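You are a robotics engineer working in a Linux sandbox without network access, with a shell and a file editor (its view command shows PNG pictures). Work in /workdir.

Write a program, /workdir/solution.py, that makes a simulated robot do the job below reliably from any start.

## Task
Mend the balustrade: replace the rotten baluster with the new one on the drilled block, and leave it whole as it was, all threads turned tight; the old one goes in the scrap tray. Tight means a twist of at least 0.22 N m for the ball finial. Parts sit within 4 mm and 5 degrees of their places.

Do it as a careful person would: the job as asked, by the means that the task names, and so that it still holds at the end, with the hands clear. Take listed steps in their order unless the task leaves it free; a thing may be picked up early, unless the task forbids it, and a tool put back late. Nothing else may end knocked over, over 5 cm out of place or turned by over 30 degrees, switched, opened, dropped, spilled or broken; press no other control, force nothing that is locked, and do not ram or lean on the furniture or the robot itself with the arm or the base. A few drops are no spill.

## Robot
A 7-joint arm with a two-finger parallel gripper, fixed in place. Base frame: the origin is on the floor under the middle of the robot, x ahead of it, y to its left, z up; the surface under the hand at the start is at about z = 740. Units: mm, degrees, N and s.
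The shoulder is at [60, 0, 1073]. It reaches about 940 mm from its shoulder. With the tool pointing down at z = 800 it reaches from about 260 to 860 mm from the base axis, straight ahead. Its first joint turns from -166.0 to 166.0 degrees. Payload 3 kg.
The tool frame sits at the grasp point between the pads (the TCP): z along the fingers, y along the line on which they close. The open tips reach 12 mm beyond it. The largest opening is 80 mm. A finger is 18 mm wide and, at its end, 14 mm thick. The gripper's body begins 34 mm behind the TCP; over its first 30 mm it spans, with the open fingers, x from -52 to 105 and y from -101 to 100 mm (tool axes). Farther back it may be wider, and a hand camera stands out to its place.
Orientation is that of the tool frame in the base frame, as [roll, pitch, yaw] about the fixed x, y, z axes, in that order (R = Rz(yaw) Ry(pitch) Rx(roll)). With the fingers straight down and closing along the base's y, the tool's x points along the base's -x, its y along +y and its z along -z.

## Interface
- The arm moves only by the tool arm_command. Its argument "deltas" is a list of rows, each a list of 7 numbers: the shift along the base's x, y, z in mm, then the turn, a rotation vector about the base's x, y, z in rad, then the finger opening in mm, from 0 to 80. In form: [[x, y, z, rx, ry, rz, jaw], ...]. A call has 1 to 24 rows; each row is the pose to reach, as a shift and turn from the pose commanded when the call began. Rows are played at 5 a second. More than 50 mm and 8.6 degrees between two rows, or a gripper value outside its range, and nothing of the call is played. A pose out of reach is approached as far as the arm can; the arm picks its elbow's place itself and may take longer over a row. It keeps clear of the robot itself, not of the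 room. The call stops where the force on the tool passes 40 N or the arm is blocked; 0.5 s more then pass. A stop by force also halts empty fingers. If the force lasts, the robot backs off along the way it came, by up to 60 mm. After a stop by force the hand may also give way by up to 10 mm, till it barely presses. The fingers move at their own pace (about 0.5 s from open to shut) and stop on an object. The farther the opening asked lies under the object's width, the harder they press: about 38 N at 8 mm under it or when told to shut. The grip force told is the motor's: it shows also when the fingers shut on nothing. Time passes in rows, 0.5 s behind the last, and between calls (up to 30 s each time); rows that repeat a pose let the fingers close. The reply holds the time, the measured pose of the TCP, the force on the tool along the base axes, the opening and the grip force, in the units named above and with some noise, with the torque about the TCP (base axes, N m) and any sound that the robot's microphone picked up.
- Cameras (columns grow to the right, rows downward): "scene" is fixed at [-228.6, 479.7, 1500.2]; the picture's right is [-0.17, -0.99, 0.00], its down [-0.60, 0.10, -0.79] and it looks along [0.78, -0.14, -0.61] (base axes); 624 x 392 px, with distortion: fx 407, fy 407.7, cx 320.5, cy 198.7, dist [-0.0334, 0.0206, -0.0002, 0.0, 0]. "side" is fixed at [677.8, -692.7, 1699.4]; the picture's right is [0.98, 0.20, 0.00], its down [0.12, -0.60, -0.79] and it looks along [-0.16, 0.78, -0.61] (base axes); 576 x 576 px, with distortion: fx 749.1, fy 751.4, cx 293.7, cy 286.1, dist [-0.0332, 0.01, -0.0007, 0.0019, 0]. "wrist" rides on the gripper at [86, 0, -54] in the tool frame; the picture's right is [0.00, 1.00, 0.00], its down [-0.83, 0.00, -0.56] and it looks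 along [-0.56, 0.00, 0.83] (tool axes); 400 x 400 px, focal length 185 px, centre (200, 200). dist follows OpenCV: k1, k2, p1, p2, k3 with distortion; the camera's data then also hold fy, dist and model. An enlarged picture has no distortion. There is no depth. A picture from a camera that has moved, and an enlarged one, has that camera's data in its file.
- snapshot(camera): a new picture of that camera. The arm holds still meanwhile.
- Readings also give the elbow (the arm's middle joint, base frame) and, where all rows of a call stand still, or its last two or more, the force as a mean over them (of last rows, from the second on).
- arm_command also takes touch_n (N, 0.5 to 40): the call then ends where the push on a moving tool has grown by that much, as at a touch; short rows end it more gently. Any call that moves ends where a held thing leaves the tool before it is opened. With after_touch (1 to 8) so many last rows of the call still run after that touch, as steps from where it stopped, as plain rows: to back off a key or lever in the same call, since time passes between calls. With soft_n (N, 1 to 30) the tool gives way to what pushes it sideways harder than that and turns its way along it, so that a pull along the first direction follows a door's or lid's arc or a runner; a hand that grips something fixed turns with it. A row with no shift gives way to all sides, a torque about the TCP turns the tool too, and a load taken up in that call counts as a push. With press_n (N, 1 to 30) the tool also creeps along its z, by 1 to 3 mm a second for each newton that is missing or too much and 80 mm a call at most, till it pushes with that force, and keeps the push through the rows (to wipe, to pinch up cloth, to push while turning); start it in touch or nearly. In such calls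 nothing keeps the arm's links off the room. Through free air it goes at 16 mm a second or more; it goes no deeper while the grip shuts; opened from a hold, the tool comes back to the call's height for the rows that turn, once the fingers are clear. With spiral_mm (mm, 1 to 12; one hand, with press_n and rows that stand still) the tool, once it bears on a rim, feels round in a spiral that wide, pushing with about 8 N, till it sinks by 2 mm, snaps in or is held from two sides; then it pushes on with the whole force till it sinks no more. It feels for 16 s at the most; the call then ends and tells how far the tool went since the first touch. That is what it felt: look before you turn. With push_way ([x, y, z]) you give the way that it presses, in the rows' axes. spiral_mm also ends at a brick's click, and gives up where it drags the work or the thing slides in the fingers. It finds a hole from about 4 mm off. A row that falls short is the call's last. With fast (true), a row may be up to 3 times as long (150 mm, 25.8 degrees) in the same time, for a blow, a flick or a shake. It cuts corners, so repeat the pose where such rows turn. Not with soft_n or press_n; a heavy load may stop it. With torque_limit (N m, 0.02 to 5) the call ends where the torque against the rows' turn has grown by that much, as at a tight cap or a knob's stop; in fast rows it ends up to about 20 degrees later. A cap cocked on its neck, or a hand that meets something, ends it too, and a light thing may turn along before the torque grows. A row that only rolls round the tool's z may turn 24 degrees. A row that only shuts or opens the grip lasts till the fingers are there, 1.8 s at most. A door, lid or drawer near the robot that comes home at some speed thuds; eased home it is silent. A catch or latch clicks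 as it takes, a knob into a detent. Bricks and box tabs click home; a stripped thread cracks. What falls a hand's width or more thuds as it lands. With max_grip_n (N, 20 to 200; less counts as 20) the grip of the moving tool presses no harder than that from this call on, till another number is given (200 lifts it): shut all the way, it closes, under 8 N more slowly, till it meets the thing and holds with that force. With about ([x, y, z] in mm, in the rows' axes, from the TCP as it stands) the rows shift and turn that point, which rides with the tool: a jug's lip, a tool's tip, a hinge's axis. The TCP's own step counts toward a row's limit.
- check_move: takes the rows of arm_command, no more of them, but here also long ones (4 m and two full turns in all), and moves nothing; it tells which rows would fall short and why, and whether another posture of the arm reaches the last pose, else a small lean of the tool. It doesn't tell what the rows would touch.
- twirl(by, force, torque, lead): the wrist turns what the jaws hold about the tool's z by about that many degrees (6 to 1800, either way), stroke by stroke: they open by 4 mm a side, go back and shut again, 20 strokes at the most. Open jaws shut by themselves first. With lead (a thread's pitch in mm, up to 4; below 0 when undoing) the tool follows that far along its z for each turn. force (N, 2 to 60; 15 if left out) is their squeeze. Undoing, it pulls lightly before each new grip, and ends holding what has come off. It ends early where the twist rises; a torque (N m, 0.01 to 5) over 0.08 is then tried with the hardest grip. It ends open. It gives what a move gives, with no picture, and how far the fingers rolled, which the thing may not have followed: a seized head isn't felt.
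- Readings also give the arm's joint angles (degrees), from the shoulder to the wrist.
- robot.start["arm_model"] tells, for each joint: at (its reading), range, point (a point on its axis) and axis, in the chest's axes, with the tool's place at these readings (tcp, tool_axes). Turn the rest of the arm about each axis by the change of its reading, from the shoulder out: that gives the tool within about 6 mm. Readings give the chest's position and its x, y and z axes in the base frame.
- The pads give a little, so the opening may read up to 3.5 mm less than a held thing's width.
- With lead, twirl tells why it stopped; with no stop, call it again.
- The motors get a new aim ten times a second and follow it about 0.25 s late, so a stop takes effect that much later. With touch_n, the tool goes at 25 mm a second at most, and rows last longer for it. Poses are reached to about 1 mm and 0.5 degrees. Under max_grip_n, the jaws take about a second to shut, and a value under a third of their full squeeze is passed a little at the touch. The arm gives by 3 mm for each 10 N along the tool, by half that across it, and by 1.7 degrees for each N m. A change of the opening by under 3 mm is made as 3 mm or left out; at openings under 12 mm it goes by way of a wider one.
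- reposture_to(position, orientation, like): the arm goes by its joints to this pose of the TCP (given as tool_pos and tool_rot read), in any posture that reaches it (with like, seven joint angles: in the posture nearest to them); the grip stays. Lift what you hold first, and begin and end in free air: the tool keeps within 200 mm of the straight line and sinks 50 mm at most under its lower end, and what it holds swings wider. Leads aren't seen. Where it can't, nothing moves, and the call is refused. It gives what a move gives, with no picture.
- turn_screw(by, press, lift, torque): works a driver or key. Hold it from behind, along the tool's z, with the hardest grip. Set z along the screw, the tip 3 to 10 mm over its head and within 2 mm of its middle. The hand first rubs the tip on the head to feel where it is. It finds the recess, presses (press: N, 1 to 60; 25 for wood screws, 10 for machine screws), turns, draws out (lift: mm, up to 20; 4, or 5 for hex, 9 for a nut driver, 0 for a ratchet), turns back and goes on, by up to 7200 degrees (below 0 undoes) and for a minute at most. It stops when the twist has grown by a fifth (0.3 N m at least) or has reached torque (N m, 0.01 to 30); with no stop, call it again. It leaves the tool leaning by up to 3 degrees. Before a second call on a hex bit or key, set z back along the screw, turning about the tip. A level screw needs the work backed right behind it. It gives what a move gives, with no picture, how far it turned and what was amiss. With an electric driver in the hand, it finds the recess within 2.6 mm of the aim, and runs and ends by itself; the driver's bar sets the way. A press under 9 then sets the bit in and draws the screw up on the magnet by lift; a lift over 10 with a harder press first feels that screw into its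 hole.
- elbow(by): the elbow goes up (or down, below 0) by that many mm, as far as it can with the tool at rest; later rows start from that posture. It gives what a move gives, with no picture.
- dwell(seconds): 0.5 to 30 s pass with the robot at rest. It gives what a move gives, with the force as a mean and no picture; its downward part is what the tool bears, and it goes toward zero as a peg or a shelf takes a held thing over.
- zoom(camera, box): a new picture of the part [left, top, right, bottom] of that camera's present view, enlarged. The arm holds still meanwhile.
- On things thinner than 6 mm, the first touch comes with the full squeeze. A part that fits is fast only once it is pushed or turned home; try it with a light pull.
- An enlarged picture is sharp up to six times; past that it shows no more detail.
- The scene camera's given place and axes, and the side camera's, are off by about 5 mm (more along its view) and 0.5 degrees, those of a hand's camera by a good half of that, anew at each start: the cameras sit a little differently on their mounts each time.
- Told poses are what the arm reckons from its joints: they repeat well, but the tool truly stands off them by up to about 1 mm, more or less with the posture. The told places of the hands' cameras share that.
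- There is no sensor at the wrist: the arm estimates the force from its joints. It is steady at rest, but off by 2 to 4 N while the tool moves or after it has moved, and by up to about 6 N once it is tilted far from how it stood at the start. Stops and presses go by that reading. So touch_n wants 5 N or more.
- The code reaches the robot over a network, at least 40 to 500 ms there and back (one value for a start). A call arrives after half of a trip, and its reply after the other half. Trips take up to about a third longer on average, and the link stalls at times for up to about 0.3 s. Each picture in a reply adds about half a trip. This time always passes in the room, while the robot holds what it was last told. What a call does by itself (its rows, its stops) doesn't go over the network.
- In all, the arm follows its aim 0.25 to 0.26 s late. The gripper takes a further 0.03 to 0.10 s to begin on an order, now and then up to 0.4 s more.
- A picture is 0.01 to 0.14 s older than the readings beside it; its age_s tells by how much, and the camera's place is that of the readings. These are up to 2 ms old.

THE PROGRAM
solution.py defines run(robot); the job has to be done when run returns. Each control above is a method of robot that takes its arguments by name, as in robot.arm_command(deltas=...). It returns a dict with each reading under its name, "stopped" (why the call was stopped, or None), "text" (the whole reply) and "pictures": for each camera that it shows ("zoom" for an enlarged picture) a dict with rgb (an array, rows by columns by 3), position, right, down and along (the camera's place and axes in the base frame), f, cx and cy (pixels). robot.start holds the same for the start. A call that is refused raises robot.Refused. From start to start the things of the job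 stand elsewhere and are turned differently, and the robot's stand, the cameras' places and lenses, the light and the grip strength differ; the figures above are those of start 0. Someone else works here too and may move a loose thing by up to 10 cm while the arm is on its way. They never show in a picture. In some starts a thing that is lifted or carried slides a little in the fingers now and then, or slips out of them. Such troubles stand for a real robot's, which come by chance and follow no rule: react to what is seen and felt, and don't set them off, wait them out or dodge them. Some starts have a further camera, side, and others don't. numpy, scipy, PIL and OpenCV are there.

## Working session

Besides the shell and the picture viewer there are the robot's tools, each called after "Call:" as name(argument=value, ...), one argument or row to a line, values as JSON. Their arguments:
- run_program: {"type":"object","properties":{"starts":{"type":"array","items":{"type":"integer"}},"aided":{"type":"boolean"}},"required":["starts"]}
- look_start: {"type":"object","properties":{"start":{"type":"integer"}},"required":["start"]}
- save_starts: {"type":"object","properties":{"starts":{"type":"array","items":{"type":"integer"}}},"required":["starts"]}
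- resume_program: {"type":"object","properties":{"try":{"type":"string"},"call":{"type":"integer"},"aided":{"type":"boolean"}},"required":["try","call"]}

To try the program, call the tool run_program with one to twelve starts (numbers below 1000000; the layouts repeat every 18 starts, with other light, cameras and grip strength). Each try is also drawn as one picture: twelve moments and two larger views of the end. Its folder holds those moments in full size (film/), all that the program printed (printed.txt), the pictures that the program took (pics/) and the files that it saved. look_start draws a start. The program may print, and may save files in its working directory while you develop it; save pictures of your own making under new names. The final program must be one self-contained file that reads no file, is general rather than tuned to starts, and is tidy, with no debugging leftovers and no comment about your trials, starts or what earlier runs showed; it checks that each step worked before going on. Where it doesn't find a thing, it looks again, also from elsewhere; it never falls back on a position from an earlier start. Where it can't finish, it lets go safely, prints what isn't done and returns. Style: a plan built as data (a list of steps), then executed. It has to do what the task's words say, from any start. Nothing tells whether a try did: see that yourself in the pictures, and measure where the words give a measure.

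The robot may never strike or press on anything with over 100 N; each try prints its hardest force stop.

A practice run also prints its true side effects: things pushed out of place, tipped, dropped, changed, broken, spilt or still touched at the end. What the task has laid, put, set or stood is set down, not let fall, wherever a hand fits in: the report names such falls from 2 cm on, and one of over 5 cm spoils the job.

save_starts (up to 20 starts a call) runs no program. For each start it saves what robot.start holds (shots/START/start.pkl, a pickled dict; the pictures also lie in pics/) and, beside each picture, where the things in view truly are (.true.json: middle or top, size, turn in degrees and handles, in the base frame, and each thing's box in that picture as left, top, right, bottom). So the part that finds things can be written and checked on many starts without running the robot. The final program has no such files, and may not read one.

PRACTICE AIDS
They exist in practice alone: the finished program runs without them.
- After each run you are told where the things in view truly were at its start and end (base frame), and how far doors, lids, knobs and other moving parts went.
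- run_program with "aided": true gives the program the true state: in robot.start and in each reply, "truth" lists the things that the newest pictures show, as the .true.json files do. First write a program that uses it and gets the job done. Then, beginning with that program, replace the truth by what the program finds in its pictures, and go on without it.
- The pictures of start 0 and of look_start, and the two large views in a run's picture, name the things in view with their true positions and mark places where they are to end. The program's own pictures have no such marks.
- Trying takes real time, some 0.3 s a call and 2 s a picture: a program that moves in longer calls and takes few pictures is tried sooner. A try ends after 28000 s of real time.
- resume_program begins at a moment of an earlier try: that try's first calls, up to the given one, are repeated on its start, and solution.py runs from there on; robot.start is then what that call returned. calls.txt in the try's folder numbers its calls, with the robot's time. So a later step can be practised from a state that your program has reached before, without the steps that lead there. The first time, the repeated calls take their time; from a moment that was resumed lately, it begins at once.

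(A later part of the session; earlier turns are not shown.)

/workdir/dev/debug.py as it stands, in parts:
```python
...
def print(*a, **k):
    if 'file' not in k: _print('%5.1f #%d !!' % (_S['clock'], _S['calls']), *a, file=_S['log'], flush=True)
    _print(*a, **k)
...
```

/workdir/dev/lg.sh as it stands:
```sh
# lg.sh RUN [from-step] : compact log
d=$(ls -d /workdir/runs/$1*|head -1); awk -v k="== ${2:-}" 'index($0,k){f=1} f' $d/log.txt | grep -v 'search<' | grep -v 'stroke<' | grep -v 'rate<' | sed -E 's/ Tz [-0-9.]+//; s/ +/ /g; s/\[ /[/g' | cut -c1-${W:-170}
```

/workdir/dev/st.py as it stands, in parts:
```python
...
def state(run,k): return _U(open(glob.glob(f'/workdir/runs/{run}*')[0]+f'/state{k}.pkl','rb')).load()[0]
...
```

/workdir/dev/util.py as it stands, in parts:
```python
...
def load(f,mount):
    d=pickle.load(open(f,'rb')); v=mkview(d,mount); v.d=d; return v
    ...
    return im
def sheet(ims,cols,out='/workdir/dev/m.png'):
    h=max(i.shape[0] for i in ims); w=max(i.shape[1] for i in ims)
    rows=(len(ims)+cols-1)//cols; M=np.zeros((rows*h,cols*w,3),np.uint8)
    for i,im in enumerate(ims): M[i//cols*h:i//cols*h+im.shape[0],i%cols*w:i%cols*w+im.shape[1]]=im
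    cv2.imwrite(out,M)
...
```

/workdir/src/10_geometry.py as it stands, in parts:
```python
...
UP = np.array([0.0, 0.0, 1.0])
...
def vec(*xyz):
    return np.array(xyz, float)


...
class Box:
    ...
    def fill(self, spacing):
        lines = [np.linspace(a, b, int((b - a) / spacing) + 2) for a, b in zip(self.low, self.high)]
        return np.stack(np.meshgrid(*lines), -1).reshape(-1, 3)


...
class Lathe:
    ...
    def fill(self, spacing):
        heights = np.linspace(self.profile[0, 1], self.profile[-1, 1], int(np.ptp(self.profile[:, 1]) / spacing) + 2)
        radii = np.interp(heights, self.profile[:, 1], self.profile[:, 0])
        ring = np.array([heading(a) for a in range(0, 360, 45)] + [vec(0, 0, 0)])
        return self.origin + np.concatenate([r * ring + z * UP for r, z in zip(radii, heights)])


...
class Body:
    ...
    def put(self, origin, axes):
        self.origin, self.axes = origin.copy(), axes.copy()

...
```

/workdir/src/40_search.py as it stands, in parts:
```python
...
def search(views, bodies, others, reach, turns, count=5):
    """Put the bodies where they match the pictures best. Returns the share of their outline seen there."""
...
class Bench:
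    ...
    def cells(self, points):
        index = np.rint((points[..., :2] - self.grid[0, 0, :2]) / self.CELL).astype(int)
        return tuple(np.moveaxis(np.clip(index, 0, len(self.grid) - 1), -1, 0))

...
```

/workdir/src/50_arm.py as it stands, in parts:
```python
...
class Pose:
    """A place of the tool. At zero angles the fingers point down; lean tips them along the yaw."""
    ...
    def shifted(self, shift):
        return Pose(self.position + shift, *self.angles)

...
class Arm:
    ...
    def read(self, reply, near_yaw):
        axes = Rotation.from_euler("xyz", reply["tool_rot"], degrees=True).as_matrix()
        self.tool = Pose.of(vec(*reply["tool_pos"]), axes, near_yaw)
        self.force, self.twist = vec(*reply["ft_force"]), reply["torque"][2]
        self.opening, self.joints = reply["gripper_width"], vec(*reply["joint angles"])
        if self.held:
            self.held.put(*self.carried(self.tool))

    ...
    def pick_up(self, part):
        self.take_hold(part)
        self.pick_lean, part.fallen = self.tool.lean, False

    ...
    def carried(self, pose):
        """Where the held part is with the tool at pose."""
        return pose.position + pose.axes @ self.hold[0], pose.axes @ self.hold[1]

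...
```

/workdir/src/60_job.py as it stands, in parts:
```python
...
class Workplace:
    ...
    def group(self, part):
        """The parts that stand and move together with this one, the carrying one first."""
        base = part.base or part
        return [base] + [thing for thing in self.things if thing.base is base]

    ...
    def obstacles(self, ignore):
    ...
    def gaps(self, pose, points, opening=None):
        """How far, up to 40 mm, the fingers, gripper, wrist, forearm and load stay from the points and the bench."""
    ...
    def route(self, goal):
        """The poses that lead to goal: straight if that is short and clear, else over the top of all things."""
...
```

```bash
cd /workdir && cat src/20_parts.py && W=260 sh dev/lg.sh 067_start137 4 | sed -n 9,14p; grep -h "check_hold<set_down" runs/067*/log.txt | grep rail | cut -c1-170 | head -30
```

```text
# ---------------------------------------------------------------- the parts (mm)

STUD_X = (-135.0, 135.0)
SOCKET_X = (-81.0, -27.0, 27.0, 81.0)
SILL_TOP, POST_TOP, STUD_TOP = 36.0, 166.0, 211.0
SHOULDER_Z, TIP_Z = 65.0, 77.5          # a baluster's shoulders and tenon tips, from its middle
FINIAL_FOOT = 28.6                      # from the middle of the ball down to the finial's foot
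THREAD_PITCH, THREAD_DEPTH = 1.25, 7.5
BLOCK_TOP, TRAY_FLOOR = 24.0, 4.0
HALF_TURN = np.arange(0, 180, 7.5)
RAIL_RESTS = [(0, 0, 0), (90, 0, 0), (0, 0, POST_TOP + 14)] + [(0, slope, 0) for slope in range(6, 60, 8)]

HALF_BALUSTER = [(11.2, 1.2), (10.5, 2.6), (7, 6.4), (8.2, 16), (13, 41), (12.3, 47.4), (8.2, 53.2), (11.4, 56.2),
                 (11.4, SHOULDER_Z), (6.1, SHOULDER_Z + 0.01), (6.1, 71), (5.4, 73.5), (3.5, TIP_Z)]


class Kind:
    """A sort of part: its solids, and how it is gripped.

    grip: from its origin up to the grip; width: between the pads; opening: of the fingers on their way to it;
    depth: of its seat; rests: how it may come to rest after a fall, as tilt, slope and level over the bench.
    The first rest is the one in which it lies flat.
    """

    def __init__(self, solids, tint="wood", grip=0.0, width=0.0, opening=0.0, depth=0.0, rests=()):
        self.solids, self.tint, self.rests = solids, tint, rests
        self.grip, self.width, self.opening, self.depth = grip, width, opening, depth
        self.round = isinstance(solids[0], Lathe)
        self.points = np.vstack([solid.fill(5) for solid in solids])
        self.hull = Box(self.points.min(0), self.points.max(0))

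    def height(self, tilt=0.0, slope=0.0):
        """How high its origin is over what it rests on, when it is tipped like this."""
        return -(self.points @ tipped(tilt, slope).T)[:, 2].min()


STUDS = {x: Lathe([(4, POST_TOP), (4, STUD_TOP - 2), (2.9, STUD_TOP)], x) for x in STUD_X}
SOCKETS = {x: Hole(x, SILL_TOP, 6.5) for x in SOCKET_X}
SILL = Kind([Box((-165, -42.5, 0), (165, 42.5, SILL_TOP)), *STUDS.values(), *SOCKETS.values()]
            + [Box((x - 17, -17, SILL_TOP), (x + 17, 17, POST_TOP)) for x in STUD_X])
BALUSTER = Kind([Lathe([(r, -z) for r, z in HALF_BALUSTER[::-1]] + HALF_BALUSTER)],
                grip=51, width=24.5, opening=42, depth=12.5,
                rests=[(90, 0, 0)] + [(tilt, 0, level) for tilt in (84, 70, 50, 25) for level in (0, 18, SILL_TOP)])
DRILLED_RAIL = Kind([Box((-160, -19, -7), (160, 19, 7))]
                    + [Hole(x, 7, 5) for x in STUD_X] + [Hole(x, 7, 6.5) for x in SOCKET_X],
                    grip=8, width=38, opening=62, depth=45, rests=RAIL_RESTS)
HANDRAIL = Kind([Box((-172.5, -25, -11), (172.5, 25, 11), 2.0)] + [Hole(x, 11, 5) for x in STUD_X],
                grip=4, width=50, opening=74, depth=31, rests=RAIL_RESTS)
FINIAL = Kind([Lathe([(15, -FINIAL_FOOT), (15, -23.8), (7.5, -17.1), (8.2, -14.8), (13.5, -10.2), (16.7, -3.1),
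                      (17, 2.9), (13.7, 11.2), (8, 15.6), (2.3, 17.1)])],
              width=33.5, opening=52, depth=2,
              rests=[(tilt, 0, level) for tilt in (86, 0) for level in (0, SILL_TOP, POST_TOP + 36)])
BLOCK = Kind([Bound([(48, 0), (48, BLOCK_TOP)])], tint="grey")
TRAY = Kind([Pan((-59, -104, 0), (59, 104, 29), 1.5)], tint="red")
TRAY_HOLLOW = Box((-48, -93, 1), (48, 93, 99))


class Part(Body):
    """A thing of the job.

    base is the part that carries it and home its place on the sill; slack is how many degrees a finial is undone.
    A part that has fallen is still to be set down properly, wherever it has landed.
    """

    def __init__(self, name, kind, home=None):
        super().__init__(name, kind.solids, tint=kind.tint)
        self.kind, self.home, self.base, self.slack, self.fallen = kind, home, None, 0.0, False

    def set_on(self, base, place):
        self.base = base
        self.put(base.world(place), base.axes)

    def lies(self):
        return self.tilt() > 12

    def is_on_edge(self):
        return not self.kind.round and abs(self.axes[2, 1]) > 0.5

    def long_axis(self):
        return self.axes[:, 2 if self.kind.round else 0]

    def turns(self):
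        """The turns about the upright that make the part look different."""
        if self.lies() if self.kind.round else abs(self.axes[2, 0]) > 0.05:
            return np.r_[HALF_TURN, HALF_TURN + 180]
        return [0.0] if self.kind.round else HALF_TURN

    def is_held_by_middle(self, grip):
        return self.kind is BALUSTER and abs(self.local(grip.position)[2]) < 25

    def upright_lean(self, grip):
        """The lean at which the tool, once it holds the part in this grip, has it upright; 90 where that won't do."""
        if self.is_held_by_middle(grip):
            return 90.0
        head = self.axes[:, 2] * (-1 if self.kind is BALUSTER and self.local(grip.position)[2] < 0 else 1)
        return grip.lean - math.degrees(math.atan2(-head @ heading(grip.yaw), head[2]))

    def is_righted_by(self, grip):
        """Whether the hand, from this grip, can turn the part upright and still stay off the bench."""
        return -68 < self.upright_lean(grip) < 48 and abs(grip.axes[:, 1] @ self.axes[:, 2]) < 0.2

    def opening(self):
        """How wide the fingers are on their way to the part; a lying finial may be taken end to end."""
        return self.kind.opening + 12 * (self.kind is FINIAL and self.lies())

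    def grip_point(self):
        return self.world(self.kind.grip * UP)

    def guides(self):
        """The studs or the socket that the part goes onto."""
        if not self.kind.round:
            return list(STUDS.values())
        return [{**STUDS, **SOCKETS}[self.home[0]]]


361.1 #162 move<reach_for<take 1 [670.2 -227.7 934.2] F [0.6 -1.3 1.9] w 74.0 J -20 26 0 103 0 50 -154 sw 0
364.3 #163 take<take_off_rail<f 10 {'max_grip_n': 200} [671.1 -226.7 933.2] F [2.5 2.8 2. ] w 50.0 J -20 26 0 103 0 50 -154 sw 0
367.3 #164 pull<lift<_l 9 {'touch_n': 9} [670.6 -227.8 979.7] F [-0.8 0. -3.9] w 50.0 J -20 22 0 100 0 56 -154 sw 0
367.3 #165 choose parking 92 [3.3 0. -0.2]
374.9 #166 hop<travel<set_down 24 [659.3 193.2 838.3] F [0.7 0.1 -1.2] w 50.0 J 23 32 -5 109 4 38 -4 sw 3
376.8 #167 hop<travel<set_down 6 [640. 250.3 808.1] F [0.6 1.5 -1.4] w 50.0 J 30 36 -7 107 6 36 15 sw 5
391.0 #174 fit22 check_hold<set_down v25 handrail 1 0.80 [179.  629.8 806. ] yaw -130.9 tilt 0.2 d [-0.7  0.6 -0.1] true [180.0, 630.0, 806.0] 49.0 0
427.4 #191 fit26 check_hold<set_down v28 drilled rail 1 0.97 [279.5 309.5 799.9] yaw 134.6 tilt 0.2 d [-0.4 -0.4 -2.5] true [280.0, 310.0, 800.0] -46.0 0
375.6 #179 fit34 check_hold<set_down v29 handrail 1 0.80 [479.7 -89.7 806.9] yaw 28.2 tilt 0.1 d [-0.4  0.8 -0.3] true [480.0, -91.0, 806.0] -152.0 0
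405.2 #196 fit38 check_hold<set_down v32 drilled rail 1 0.97 [ 399.4 -509.7  803.1] yaw 63.9 tilt 0.0 d [-0.2 -0.2  0.6] true [399.0, -511.0, 802.0] -116.0 0
395.4 #186 fit48 check_hold<set_down v33 handrail 1 0.80 [279.3 450.  804.9] yaw -156.0 tilt 0.2 d [-0.  0.  0.] true [279.0, 449.0, 806.0] 24.0 0
431.5 #204 fit52 check_hold<set_down v36 drilled rail 1 0.96 [201.2 570.1 801.3] yaw 26.3 tilt 0.1 d [ 1.3  0.3 -0.2] true [199.0, 569.0, 802.0] -153.0 0
599.1 #258 fit177 check_hold<set_down v45 drilled rail 1 0.96 [758.6  30.7 802.9] yaw 22.8 tilt 0.2 d [-1.   0.5  0.9] true [759.0, 30.0, 803.0] -157.0 0
447.7 #194 fit22 check_hold<set_down v25 handrail 1 0.80 [580.3 188.8 805.2] yaw -160.1 tilt 0.1 d [ 0.2 -0.7 -0.2] true [580.0, 189.0, 806.0] 20.0 0
482.4 #211 fit26 check_hold<set_down v28 drilled rail 1 0.96 [201.6 449.4 801.5] yaw -17.1 tilt 0.2 d [ 2.2 -0.5  0.4] true [200.0, 450.0, 802.0] 163.0 0
469.0 #201 fit22 check_hold<set_down v25 handrail 1 0.80 [757.7  10.1 806.7] yaw 70.5 tilt 0.4 d [-1.3  0.4  0.5] true [759.0, 9.0, 806.0] -109.0 0
502.4 #217 fit26 check_hold<set_down v28 drilled rail 1 0.97 [358.5 288.8 802.2] yaw 123.9 tilt 0.2 d [-0.2 -0.4 -0.2] true [360.0, 289.0, 802.0] -56.0 0
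450.3 #198 fit138 check_hold<set_down v32 drilled rail 1 0.97 [379.3 570.7 801.8] yaw -119.5 tilt 0.2 d [-0.7  1.2  0.3] true [381.0, 570.0, 803.0] 60.0 0
613.5 #220 fit22 check_hold<set_down v25 handrail 1 0.80 [760.  -51.  806.2] yaw 16.3 tilt 0.2 d [ 0.3 -1.1  0.2] true [761.0, -49.0, 806.0] -164.0 0
376.8 #168 fit22 check_hold<set_down v24 handrail 1 0.80 [638.9 249.  810.1] yaw 3.5 tilt 1.1 d [-0.3 -1.2  4.4] true [641.0, 250.0, 811.0] -176.0 2
394.2 #176 fit23 check_hold<set_down v25 handrail 1 0.80 [459.5  89.8 806.4] yaw 92.6 tilt 0.4 d [-0.4 -0.5  0.9] true [458.0, 92.0, 807.0] -87.0 0
416.0 #184 fit24 check_hold<set_down v26 handrail 1 0.80 [ 740.7 -129.5  805.3] yaw -50.9 tilt 0.4 d [ 0.4  0.7 -0. ] true [742.0, -131.0, 806.0] 129.0 0
435.4 #192 fit25 check_hold<set_down v27 handrail 1 0.80 [ 639.9 -349.6  805.7] yaw -50.9 tilt 0.4 d [0.7 0.8 0. ] true [641.0, -351.0, 806.0] 129.0 0
```

View /workdir/runs/067_start137/film.png

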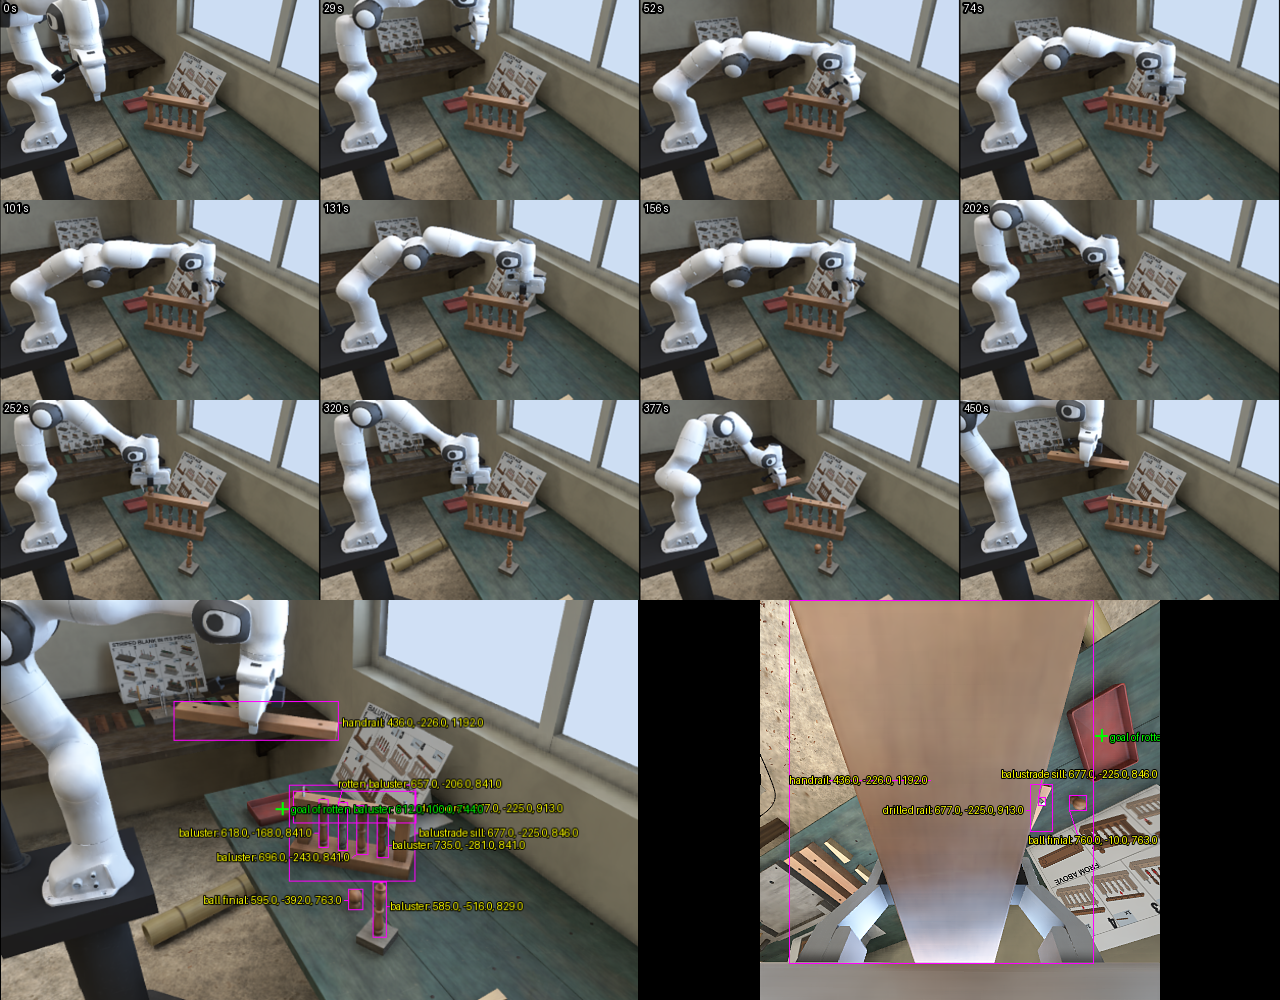

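```bash
cd /workdir && grep -H "check_hold" runs/0[3-6]*/log.txt | python3 -c "
import sys,re
for l in sys.stdin:
    m=re.search(r' d \[([^\]]*)\]',l)
    if not m: continue
    d=[float(x) for x in m.group(1).split()]
    if abs(d[2])>2.4: print(l.split('/')[1], re.sub(r'\s+',' ',l.split(':',1)[1])[:170])
" | tail -40; cat runs/067_start137/*.txt | grep -i -E "moved|pushed|side eff|touch" | grep -v touch_n | cut -c1-250 | head
```

```text
037_start37 484.4 #202 fit120 check_hold<set_down v26 drilled rail 1 0.96 [241.1 430.1 798.5] yaw 117.3 tilt 0.2 d [ 1. 0.3 -3.4] true [240.0, 430.0, 799.0] -63.0 0 
037_start37 524.4 #225 fit128 check_hold<lay_in_tray v34 rotten baluster 1 0.93 [468.8 474.8 854.9] yaw -175.7 tilt 30.0 d [ 0.4 -0.1 -2.8] true [468.0, 475.0, 855.0] 4.0 30 
037_start47 308.4 #151 fit42 check_hold<set_down v21 drilled rail 1 0.97 [638.8 249. 797.6] yaw -176.8 tilt 0.4 d [-0.9 -1. -4. ] true [638.0, 250.0, 799.0] 3.0 0 
038_start37 693.6 #275 fit287 check_hold<hover v22 drilled rail 1 0.95 [785.7 310.9 962.1] yaw 118.9 tilt 0.1 d [ 0.5 0.3 -2.9] true [785.0, 311.0, 962.0] -61.0 0 
045_start110 526.5 #266 fit36 check_hold<hover v41 drilled rail 1 0.96 [724.4 185.2 958.1] yaw 157.5 tilt 0.3 d [-0.2 -0.1 -7.6] 
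045_start115 433.5 #219 fit24 check_hold<lay_in_tray v30 rotten baluster 1 0.93 [ 68.4 705.5 858.4] yaw 165.4 tilt 28.6 d [ 0.1 1.3 -3.4] 
056_start109 597.1 #343 fit57 check_hold<set_down v37 second finial 1 0.96 [281.4 449.9 808.3] yaw 44.4 tilt 1.2 d [ 1.5 -0.4 -15.5] true [280.0, 450.0, 804.0] 129.0 1 
057_start117 424.2 #219 fit145 check_hold<lay_in_tray v39 rotten baluster 1 0.94 [ 159.7 630.7 1123.9] yaw -155.3 tilt 7.7 d [-0.8 -0.5 -5.2] 
057_start122 634.2 #330 fit168 check_hold<hover v67 second finial 1 0.91 [667.5 256.9 982.3] yaw -135.4 tilt 1.3 d [-0.8 0.8 -3.4] 
067_start129 427.4 #191 fit26 check_hold<set_down v28 drilled rail 1 0.97 [279.5 309.5 799.9] yaw 134.6 tilt 0.2 d [-0.4 -0.4 -2.5] true [280.0, 310.0, 800.0] -46.0 0 
067_start132 997.6 #434 fit466 check_hold<set_down v94 second finial 1 0.88 [799.1 -8.3 827. ] yaw 29.3 tilt 12.7 d [-0.6 1. 2.5] true [799.0, -9.0, 819.0] 15.0 6 
067_start137 376.8 #168 fit22 check_hold<set_down v24 handrail 1 0.80 [638.9 249. 810.1] yaw 3.5 tilt 1.1 d [-0.3 -1.2 4.4] true [641.0, 250.0, 811.0] -176.0 2 
```

```bash
cd /workdir && ls runs/067_start137 runs/067_start137/pics | head -40; cat dev/st.py; cat dev/t_route.py
```

```text
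runs/067_start137:
calls.txt
film
film.png
fits.pkl
log.txt
pics
printed.txt
rec.pkl
solution.py
state2.pkl
state3.pkl
state4.pkl

runs/067_start137/pics:
000_scene.json
000_scene.png
000_side.json
000_side.png
000_wrist.json
000_wrist.png
003_wrist.json
003_wrist.png
006_wrist.json
006_wrist.png
008_wrist.json
008_wrist.png
011_wrist.json
011_wrist.png
013_wrist.json
013_wrist.png
016_wrist.json
016_wrist.png
018_wrist.json
018_wrist.png
021_zoom.json
021_zoom.png
024_zoom.json
024_zoom.png
041_zoom.json
exec(open('/workdir/dev/util.py').read())
class _U(pickle.Unpickler):
    def persistent_load(s, i): return None if i in('robot','view') else globals()[i[2:]] if i[0]=='g' else globals()[i[2:]].solids
    def find_class(s,m,n): return globals()[n] if n in globals() and m.split('.')[0] not in ('numpy','builtins','scipy') else super().find_class(m,n)
def state(run,k): return _U(open(glob.glob(f'/workdir/runs/{run}*')[0]+f'/state{k}.pkl','rb')).load()[0]
def detail(j,pose,pts,op=None):
    return ' '.join('%s:%s'%(b.name[:4],[int(min(99,s.distance(b.local(pts)).min())) for s in b.solids]) for b in j.moving_bodies(pose,op or j.arm.jaw))
exec(open('/workdir/dev/st.py').read())
import time
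for run in ('057_start124','057_start118','057_start120'):
  for k,name in ((3,'second finial'),(4,'handrail'),(8,'new baluster')):
    j=state(run,k); j.cloud={}; j.bench.inland=j.bench.room; p=j.parts[name]; a=j.arm
    g=max(j.grips(p,LEANS),key=lambda g:j.worth(g,j.obstacles([p]))-abs(g.lean)); a.aim=a.tool=g; a.jaw=p.kind.width-9.5
    a.pick_up(p); base=p.base; p.base=None; a.aim=a.tool=g.shifted((14+p.kind.depth)*UP); p.put(*a.carried(a.tool))
    j.choose=lambda o:max(o,key=lambda x:x[0])
    if k<8: place,yaw=j.parking(p); goal=j.resting_pose(p,place,yaw).shifted(55*UP)
    else: goal=a.pose_for(j.sill.world(p.home)+37*UP,j.seat_yaw(p))
    t=time.time(); r=j.route(goal); t=time.time()-t; pts=j.obstacles([])
    print(run,name,a.aim.position.round(),goal.position.round(),len(r),'%.2fs'%t,' '.join('%d'%(q.position[2]-740) for q in r),'| min gap',np.min([j.gaps(q,pts) for q in r[3:-3]],0).round())
```

```bash
cd /workdir && sed -n 165,169p runs/067_start137/calls.txt | cut -c1-2500; grep -n "#16[67] " runs/067_start137/log.txt | cut -c1-400; cat runs/067_start137/printed.txt | tail -8 | cut -c1-300
```

```text
165 368.8 s check_move
166 374.9 s arm_command
167 376.8 s arm_command
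168 377.1 s snapshot
169 378.7 s arm_command
176:374.9 #166    hop<travel<set_down 24  [659.3 193.2 838.3] F [ 0.7  0.1 -1.2] Tz 0.1 w 50.0   J 23 32 -5 109 4 38 -4 sw 3
177:376.8 #167    hop<travel<set_down 6  [640.  250.3 808.1] F [ 0.6  1.5 -1.4] Tz -0.03 w 50.0   J 30 36 -7 107 6 36 15 sw 5
lift the handrail off: the handrail could not be set down
lift the handrail off: there is no room on the bench for the handrail
lift the handrail off: there is no room on the bench for the handrail
lift the handrail off: there is no room on the bench for the handrail
let go: there is no room on the bench for the handrail
Not done: lift the handrail off; lift the drilled rail off; find the rotten baluster; lay the rotten baluster in the tray; put the new baluster in; put the drilled rail back; put the handrail back; screw the second finial tight; screw the first finial tight; set the balustrade straight; check the ba
```

```bash
cd /workdir && cat dev/debug.py | head -150
```

```text
# ======== development logging (not part of the solution)
import pickle, inspect, traceback, os
np.set_printoptions(precision=1, suppress=True, linewidth=200)
_S = dict(clock=0, n=0, calls=0, rec=[], truth=None, log=None, job=None, k=0)
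def _log(*a):
    print('%5.1f #%d' % (_S['clock'], _S['calls']), *a, file=_S['log'], flush=True)
def _swivel(r):
    axes = Rotation.from_euler('xyz', r['tool_rot'], degrees=True).as_matrix()
    span = unit(Pose.of(vec(*r['tool_pos']), axes).wrist()[0] - SHOULDER); e = vec(*r['elbow']) - SHOULDER
    side = unit(np.cross(UP, span)); return math.degrees(math.atan2(e @ side, e @ np.cross(span, side)))
class _Robot:
    def __init__(s, r): s.r, s.start, s.Refused = r, r.start, r.Refused
    def __getattr__(s, name):
        def call(**kw):
            r = getattr(s.r, name)(**kw); _S['calls'] += 1
            _S['clock'] = r.get('clock', _S['clock']); _S['truth'] = r.get('truth', _S['truth'])
            if name == 'check_move' and 'short' in r['text']: _log('   check', r['text'][-110:])
            if 'limit at 40' in (r.get('stopped') or ''): _log('   FORCE', r['stopped'])
            if name == 'reposture_to': _log('   reposture', r['joint angles'], r['stopped'])
            if name == 'arm_command':
                who = [f.function for f in inspect.stack()[3:9] if f.function not in ('_f', 'follow')]
                ex = [l for l in r['text'].split('\n') if l.startswith(('sound', 'heard', 'out of reach')) or 'leant' in l]
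                _log('  ', '<'.join(who[:3]), len(kw['deltas']), {k: v for k, v in kw.items() if k != 'deltas'} or '', vec(*r['tool_pos']), 'F', vec(*r['ft_force']), 'Tz', r['torque'][2], 'w', r['gripper_width'], (r['stopped'] or '')[:90], r.get('sound', ''), *ex, 'J', ' '.join('%d' % a for a in r['joint angles']), 'sw %d' % _swivel(r))
            return r
        return call
_view = Eyes.view
def _v(self, name, pic):
    v = _view(self, name, pic); t = self.arm.tool; v.n = _S['n']; _S['n'] += 1
    _S['rec'].append(dict(pic=pic, p=t.position, R=t.axes, w=self.arm.opening, camera=name, truth=_S['truth'])); return v
Eyes.view = _v
_fit = fit
_fits = []
def fit(views, bodies, others, spread, *a, **k):
    before = bodies[0].pose(); who = [f.function for f in inspect.stack()[1:4]]
    cam = views[0].camera
    entry = dict(views=[v.n for v in views], bodies=[(b.name, *b.pose()) for b in bodies], others=[(b.name, *b.pose()) for b in others if b not in bodies], spread=spread, axes=a, cam=(cam.shift, cam.rotation, cam.bench_colour), who=who, guides=[float(s.origin[0]) if hasattr(s,'origin') else float(s.centre[0]) for s in bodies[0].solids] if bodies[0].name == 'guides' else None)
    r = _fit(views, bodies, others, spread, *a, **k); b = bodies[0]
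    if who[0] in ('fit_held', 'search', 'find_rest'): return r
    return _note(views, bodies, entry, who, before, r)
_held = fit_held
def fit_held(view, part, others, axes):
    cam = view.camera; before = part.pose(); who = ['check_hold'] + [f.function for f in inspect.stack()[2:4]]
    entry = dict(views=[view.n], bodies=[(part.name, *before)], others=[(b.name, *b.pose()) for b in others if b is not part], spread=(3,.5,3,.3,3,.3), axes=(axes,), cam=(cam.shift, cam.rotation, cam.bench_colour), who=who, guides=None)
    return _note([view], [part], entry, who, before, _held(view, part, others, axes))
def _note(views, bodies, entry, who, before, r):
    b = bodies[0]
    entry.update(after=[b.pose() for b in bodies], share=r); _fits.append(entry)
    tr = ''
    if _S['truth']:
        ts = [t for t in _S['truth'] if t.get('centre') and (b.name.split()[-1] in t['name'])]
        if ts:
            t = min(ts, key=lambda t: np.linalg.norm(vec(*t['centre']) - b.origin)); tr = 'true %s %s %s' % (t['centre'], t['yaw'], t.get('tilt'))
    _log('fit%d' % (len(_fits) - 1), '<'.join(who[:2]), 'v%d' % views[-1].n, b.name, len(bodies), '%.2f' % r, b.origin, 'yaw %.1f tilt %.1f' % (b.yaw(), b.tilt()), 'd', b.origin - before[0], tr)
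    return r
_KINDS = {k: v for k, v in globals().items() if isinstance(v, Kind)}
class _P(pickle.Pickler):
    def persistent_id(s, o):
        if isinstance(o, _Robot): return 'robot'
        if isinstance(o, View): return 'view'
        if isinstance(o, type) and o.__name__ in globals() and globals()[o.__name__] is o and o.__module__ == Kind.__module__: return 'g:' + o.__name__
        for k, v in _KINDS.items():
            if o is v: return 'g:' + k
            if o is v.solids: return 's:' + k
class _U(pickle.Unpickler):
    def persistent_load(s, i): return _S['robot'] if i == 'robot' else None if i == 'view' else _Job if i == 'g:Job' else globals()[i[2:]] if i[0] == 'g' else globals()[i[2:]].solids
_Job = Job
def _wrap(k, title, step):
    def f(job, *a):
        _S['job'] = job; _S['k'] = k; _log('==', k, title)
        if k > 1 and not os.path.exists('state%d.pkl' % k):
            globals()['Job'] = _Job
            with open('state%d.pkl' % k, 'wb') as o: _P(o).dump((job, _S['calls']))
        return step(job, *a)
    return f
PLAN = [(t, _wrap(k, t, s), *a) for k, (t, s, *a) in enumerate(PLAN)]
_RESUME = None
_DROPS = []
_LOST = None
_lift = Handling.lift
def _l(self, part):
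    key = (part.name, part.base is self.sill); _lift(self, part)
    if _DROPS and _DROPS[0] == 'random':
        rng = _S.setdefault('rng', np.random.default_rng(int(1000 * abs(sum(_S['robot'].start['joint angles']))) + int(_S['robot'].start['pictures']['wrist']['rgb'].sum()))); done = _S.setdefault('done', set())
        p = _DROPS[1].get(part.name.split()[-1], 0) * (1 if key[1] or 'new' in part.name else 0.3)
        if key not in done and rng.uniform() < p: _DROPS.append((part.name, (*rng.uniform(-2, 2, 2), rng.uniform(25, 70)), rng.uniform(-2, 2)))
        done.add(key)
    if _DROPS and _DROPS[0] == 'timed':
        rng = _S.setdefault('rng', np.random.default_rng(int(1000 * abs(sum(_S['robot'].start['joint angles']))) + int(_S['robot'].start['pictures']['wrist']['rgb'].sum()))); done = _S.setdefault('done', set())
        key = (part.name, _S['k'] > 7); _S['fuse'] = None
        if key not in done and rng.uniform() < _DROPS[1].get(part.name.split()[-1], 0): _S['fuse'] = int(rng.integers(1, 40))
        done.add(key)
    for d in list(_DROPS):
        if isinstance(d, tuple) and d[0] == part.name:
            _DROPS.remove(d); a = self.arm
            a.move(Pose(a.aim.position + vec(*d[1]), a.aim.yaw, a.aim.lean + d[2], a.aim.roll))
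            a.held = None; a.lost = part; a.set_jaw(min(80, part.kind.width + 25)); raise Trouble('dropped ' + part.name)
Handling.lift = _l
_follow = Arm.follow
def _f(self, poses):
    if self.held and _S.get('fuse'):
        if _S['fuse'] <= len(poses):
            _follow(self, poses[:_S['fuse']]); _S['fuse'] = None; part = self.lost = self.held; self.held = None; part.fallen = True
            self.set_jaw(min(80, part.kind.width + 25)); raise Trouble('dropped %s at %s' % (part.name, self.tool.position.round()))
        _S['fuse'] -= len(poses)
    return _follow(self, poses)
Arm.follow = _f
_choose = Workplace.choose
def _c(self, options):
    r = _choose(self, options); _log('   choose', inspect.stack()[1].function, '%.0f' % r[0], r[1][0].angles); return r
Workplace.choose = _c
_attempt = attempt
def attempt(title, *actions):
    def guard(a):
        def g():
            try: a()
            except Trouble: raise
            except Exception: print(traceback.format_exc()[-900:]); raise
        return g
    return _attempt(title, *map(guard, actions))
_run = run
_print = print
def print(*a, **k):
    if 'file' not in k: _print('%5.1f #%d !!' % (_S['clock'], _S['calls']), *a, file=_S['log'], flush=True)
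    _print(*a, **k)
def run(robot):
    _S['log'] = open('log.txt', 'w')
    try:
        _S['robot'] = r = _Robot(robot)
        if _RESUME:
            job, _S['calls'] = _U(open('%s/state%d.pkl' % _RESUME[:2], 'rb')).load()
            job.views = []; job.eyes.first = [job.eyes.snapshot('scene')]; job.arm.pick_lean = 0; job.arm.joints = vec(*robot.start['joint angles'])
            if not getattr(job, 'first_stand', None): job.first_stand = _U(open('%s/state2.pkl' % _RESUME[0], 'rb')).load()[0].sill
            if _LOST:
                a = job.arm; a.read(robot.start, azimuth(vec(*robot.start['tool_pos'])) + 45); a.aim = a.tool; a.jaw = 80; job.parts[_LOST].base = None; job.find_anew(job.parts[_LOST])
            globals()['Job'] = lambda robot: job
            PLAN[:] = PLAN[_RESUME[1]:_RESUME[2]]
        _run(r)
    except Exception: print(traceback.format_exc()[-900:])
    finally: pickle.dump(_S['rec'], open('rec.pkl', 'wb')); pickle.dump(_fits, open('fits.pkl', 'wb')); _S['log'].close()
```

```bash
cd /workdir && cat > dev/t137.py <<'E'
exec(open('/workdir/dev/st.py').read())
j=state('067_start137',4); p=j.parts['handrail']; a=j.arm
g=Pose(vec(670.2,-227.7,934.2),134.); a.aim=a.tool=g; a.jaw=40.5
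a.pick_up(p); p.base=None; a.aim=a.tool=g.shifted(45*UP); p.put(*a.carried(a.tool))
goal=Pose(vec(641,251.6,803.7),3.3)
r=j.route(goal); pts=j.obstacles([])
for q in r: print(q.position.round(), q.angles.round(), j.gaps(q,pts).round())
b=j.bench
import cv2
img=np.dstack([np.clip(b.height,0,255)]*3).astype(np.uint8)
img[b.room>0]=(60,110,60)
for t in j.things: img[b.cells(t.fill(7))]=(0,0,255)
img=cv2.resize(img[::-1,::-1],None,fx=5,fy=5,interpolation=cv2.INTER_NEAREST)
def px(P): 
    i,k=b.cells(P); return (int((len(b.grid)-1-k)*5),int((len(b.grid)-1-i)*5))
for q in r[::2]:
    o,ax=a.carried(q); cv2.line(img,px(o+172*ax[:,0]),px(o-172*ax[:,0]),(255,200,0),1)
cv2.imwrite('/workdir/dev/m.png',img[:600])
E
python3 dev/t137.py
```

```text
[ 670. -228.  979.] [134.   0.   0.] [40. 40. 40. 40. 14.]
[ 670. -228. 1014.] [134.   0.   0.] [40. 40. 40. 40. 40.]
[ 674. -207. 1014.] [129.   0.   0.] [40. 40. 40. 40. 40.]
[ 678. -187. 1014.] [123.   0.   0.] [40. 40. 40. 40. 40.]
[ 682. -167. 1014.] [118.   0.   0.] [40. 40. 40. 40. 40.]
[ 686. -147. 1014.] [112.   0.   0.] [40. 40. 40. 40. 40.]
[ 690. -126.  989.] [107.   0.   0.] [40. 40. 40. 40. 40.]
[ 694. -106.  964.] [101.   0.   0.] [40. 40. 40. 40. 30.]
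[698. -86. 964.] [96.  0.  0.] [40. 40. 40. 40. 30.]
[702. -66. 964.] [90.  0.  0.] [40. 40. 40. 40. 30.]
[701. -45. 964.] [85.  0.  0.] [40. 40. 40. 40. 30.]
[699. -25. 964.] [80.  0.  0.] [40. 40. 40. 40. 30.]
[698.  -4. 964.] [74.  0.  0.] [40. 40. 40. 40. 30.]
[697.  16. 989.] [69.  0.  0.] [40. 40. 40. 40. 39.]
[696.  36. 989.] [63.  0.  0.] [40. 40. 40. 40. 37.]
[694.  57. 989.] [58.  0.  0.] [40. 40. 40. 40. 40.]
[693.  77. 964.] [52.  0.  0.] [40. 40. 40. 40. 37.]
[692.  87. 927.] [50.  0.  0.] [40. 40. 40. 40. 35.]
[692.  98. 889.] [47.  0.  0.] [40. 40. 40. 40. 31.]
[685. 117. 889.] [41.  0.  0.] [40. 40. 40. 40. 33.]
[679. 136. 889.] [36.  0.  0.] [40. 40. 40. 40. 35.]
[673. 155. 864.] [31.  0.  0.] [40. 40. 40. 40. 35.]
[666. 175. 864.] [25.  0.  0.] [40. 40. 40. 40. 38.]
[660. 194. 839.] [20.  0.  0.] [40. 40. 40. 40. 36.]
[654. 213. 839.] [14.  0.  0.] [40. 40. 40. 40. 40.]
[647. 232. 839.] [9. 0. 0.] [40. 40. 40. 40. 37.]
[641. 252. 839.] [3. 0. 0.] [40. 36. 40. 40. 33.]
[641. 252. 822.] [3. 0. 0.] [40. 36. 40. 40. 33.]
[641. 252. 804.] [3. 0. 0.] [40. 36. 40. 40. 33.]
[641. 252. 804.] [3. 0. 0.] [40. 36. 40. 40. 33.]
```

View /workdir/dev/m.png

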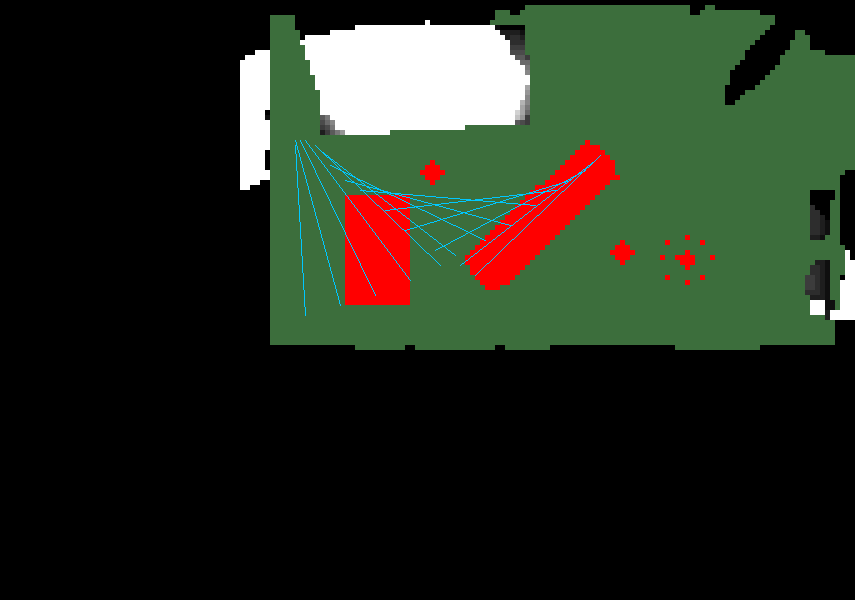

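```bash
cd /workdir && cat > dev/tr.py <<'E'
import sys,pickle,glob
rec=pickle.load(open(glob.glob('/workdir/runs/'+sys.argv[1]+'*')[0]+'/rec.pkl','rb'))
last={}
for n,r in enumerate(rec):
    out=[]
    for t in r['truth'] or []:
        if not t.get('centre'): continue
        if len(sys.argv)>2 and not any(k in t['name'] for k in sys.argv[2:]): continue
        key=(t['name'],tuple(t['centre']),t['yaw'],t.get('tilt'))
        if key not in last: out.append('%s %s y%s t%s'%(t['name'],[int(x) for x in t['centre']],t['yaw'],t.get('tilt')))
        last[key]=1
    if out: print('v%d'%n,' | '.join(out))
E
python3 dev/tr.py 067_start137 tray sill handrail
```

```text
v3 balustrade sill [670, -227, 846] y-46.0 t0 | handrail [670, -227, 931] y-46.0 t0
v6 scrap tray [608, 100, 755] y-90.0 t0
v12 balustrade sill [670, -228, 846] y-46.0 t0 | handrail [670, -228, 931] y-46.0 t0
v24 balustrade sill [672, -226, 846] y-46.0 t0 | handrail [641, 250, 811] y-176.0 t2
v25 handrail [458, 92, 807] y-87.0 t0
v26 handrail [742, -131, 806] y129.0 t0 | scrap tray [612, 100, 755] y-90.0 t0
v27 balustrade sill [677, -220, 848] y-46.0 t4 | handrail [641, -351, 806] y129.0 t0
```

```bash
cd /workdir && W=190 sh dev/lg.sh 067_start136 8 | head -70
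```

```text
822.5 #301 == 8 put the new baluster in
822.5 #302 choose reach_for 40 [-86.3 0. 0. ]
829.4 #303 hop<travel<reach_for 24 [593.8 33.4 959.3] F [-0.2 0.1 -1.1] w 42.2 J 12 6 -9 128 1 45 88 sw 1
829.4 #303 !! put the new baluster in: the arm was stopped (the pose was not reached)
830.7 #304 recover<g<attempt 1 [594.5 33.5 960. ] F [-0.8 0.9 -0.3] w 60.3 J 12 6 -9 128 1 45 88 sw 1
832.4 #305 move<recover<g 4 [594.7 33.5 1005.6] F [-0.8 1. -1.6] w 60.3 J 12 2 -9 125 0 51 89 sw 0
832.4 #305 == 8 put the new baluster in
832.4 #306 choose reach_for 40 [-86.3 0. 0. ]
834.5 #307 hop<travel<reach_for 3 [595.5 34.5 945.4] F [-1.3 0.7 0. ] w 42.2 J 12 7 -8 128 1 43 88 sw 1
834.5 #308 fit181 confirm<locate v51 new baluster 2 0.89 [593.7 35.3 828. ] yaw 0.0 tilt 0.0 d [-0.9 0.4 -0.7] true [595.0, 37.0, 829.0] -79.0 0
836.4 #309 hop<reach_for<take 2 [594.6 35.1 921.7] F [0.4 1. 0.7] w 42.2 J 12 10 -8 129 2 40 88 sw 1
839.5 #310 reach_for<take<put_baluster_in 9 {'touch_n': 8} [594.2 35.9 879.2] F [-0.8 0.8 0.1] w 42.2 J 15 15 -11 130 5 34 86 sw 3
839.5 #311 fit182 confirm<reach_for v52 new baluster 1 0.95 [593.6 35.5 828.2] yaw 0.0 tilt 0.2 d [-0.1 0.2 0.2] true [595.0, 37.0, 829.0] -79.0 0
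841.3 #312 move<reach_for<take 1 [594.2 35.9 879.4] F [-0.8 0.7 0.1] w 42.2 J 15 15 -11 130 5 34 86 sw 3
843.8 #313 take<put_baluster_in<f 8 {'max_grip_n': 200} [594.2 36. 879.4] F [-0.7 0.9 0. ] w 24.2 J 15 15 -11 130 5 34 86 sw 3
846.3 #314 pull<lift<_l 7 {'touch_n': 9} [594.2 35.5 906.8] F [-1.4 0.7 -1. ] w 24.2 J 15 12 -11 130 3 37 87 sw 2
846.3 #315 choose seat_yaw 13 [-11. 0. 0.1]
852.6 #316 hop<travel<sight_guides 20 [792.8 260.1 929.7] F [-0.4 1.4 1.8] w 24.2 J 17 52 2 59 -2 68 31 sw -2
852.6 #317 fit183 confirm<locate v53 sill 4 0.87 [801.3 233.3 739.5] yaw 108.9 tilt 0.1 d [0. -1. -0.2] true [801.0, 236.0, 846.0] -71.0 0
852.6 #318 fit184 sight_guides<seat v54 guides 1 0.70 [801.4 233.1 739.4] yaw 108.9 tilt 0.1 d [0.1 -0.3 -0. ] 
855.0 #319 hop<hover<seat 1 [792.6 258.9 912.1] F [-0.7 1.4 0.6] w 24.2 J 17 53 2 60 -2 65 31 sw -2
855.0 #320 fit185 check_hold<hover v55 new baluster 1 0.92 [791.4 257.6 860.1] yaw 75.0 tilt 0.3 d [-1.9 -1.4 -0.8] true [791.0, 260.0, 861.0] -4.0 0
857.6 #321 move<hover<seat 1 [794.9 260.4 912.2] F [-0.6 1.3 -0.6] w 24.2 J 17 54 2 58 -2 66 31 sw -2
858.7 #322 move<hover<seat 1 [794.1 260.5 912.5] F [-1. 0.9 -1.7] w 24.2 J 17 53 2 59 -2 66 31 sw -2
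863.8 #323 seat<put_baluster_in<f 21 {'touch_n': 12} [794. 260.3 898.7] F [-0.6 -0.8 0. ] w 24.2 J 17 54 2 59 -2 65 31 sw -2
863.8 #324 fit186 check_hold<enter v56 new baluster 1 0.94 [792.6 259. 847. ] yaw 75.0 tilt 0.1 d [-0.1 0. 0.3] true [793.0, 261.0, 848.0] -4.0 0
866.9 #325 seat<put_baluster_in<f 4 {'touch_n': 8} [794.3 260.7 891.4] F [0.1 -1.1 0.3] w 24.2 J 17 55 2 59 -2 64 31 sw -2
868.2 #326 let_go<release<seat 1 [794.3 260.7 891.4] F [0.1 -0.9 0.2] w 42.1 J 17 55 2 59 -2 64 31 sw -2
869.9 #327 move<release<seat 4 [794. 260.4 936.3] F [-0.1 0.1 -1.3] w 42.1 J 17 52 2 58 -2 69 31 sw -2
869.9 #327 == 9 put the drilled rail back
869.9 #328 choose reach_for -107 [-34.5 0.1 0.2]
869.9 #328 !! put the drilled rail back: the drilled rail is out of reach
875.1 #329 move<recover<g 4 [793.9 260.2 981.1] F [-0.2 0.6 0.2] w 62.1 J 18 50 2 54 -2 74 31 sw -2
875.1 #329 == 9 put the drilled rail back
875.1 #330 choose reach_for -107 [-34.5 0.1 0.2]
875.1 #330 !! put the drilled rail back: the drilled rail is out of reach
879.8 #331 recover<g<attempt 1 [794. 260.1 981. ] F [-0.3 0.6 0.2] w 80.0 J 18 50 2 54 -2 74 31 sw -2
881.7 #332 move<recover<g 4 [789. 258.3 1026.1] F [0. 0.3 1.8] w 80.0 J 18 48 2 52 -2 79 31 sw -2
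881.7 #332 == 9 put the drilled rail back
881.7 #333 choose reach_for -107 [-34.5 0.1 0.2]
881.7 #333 !! put the drilled rail back: the drilled rail is out of reach
881.7 #333 == 9 put the drilled rail back
881.7 #334 choose reach_for -107 [-34.5 0.1 0.2]
881.7 #334 !! put the drilled rail back: the drilled rail is out of reach
892.4 #335 hop<travel<look_from_above 14 [472.7 146.7 1190.2] F [0.9 -0.9 -0.7] w 62.1 J 13 -17 5 118 1 86 -1 sw 2
892.4 #335 !! Not done: put the drilled rail back; put the handrail back; screw the second finial tight; screw the first finial tight; set the balustrade straight; check the balustrade; stan
```

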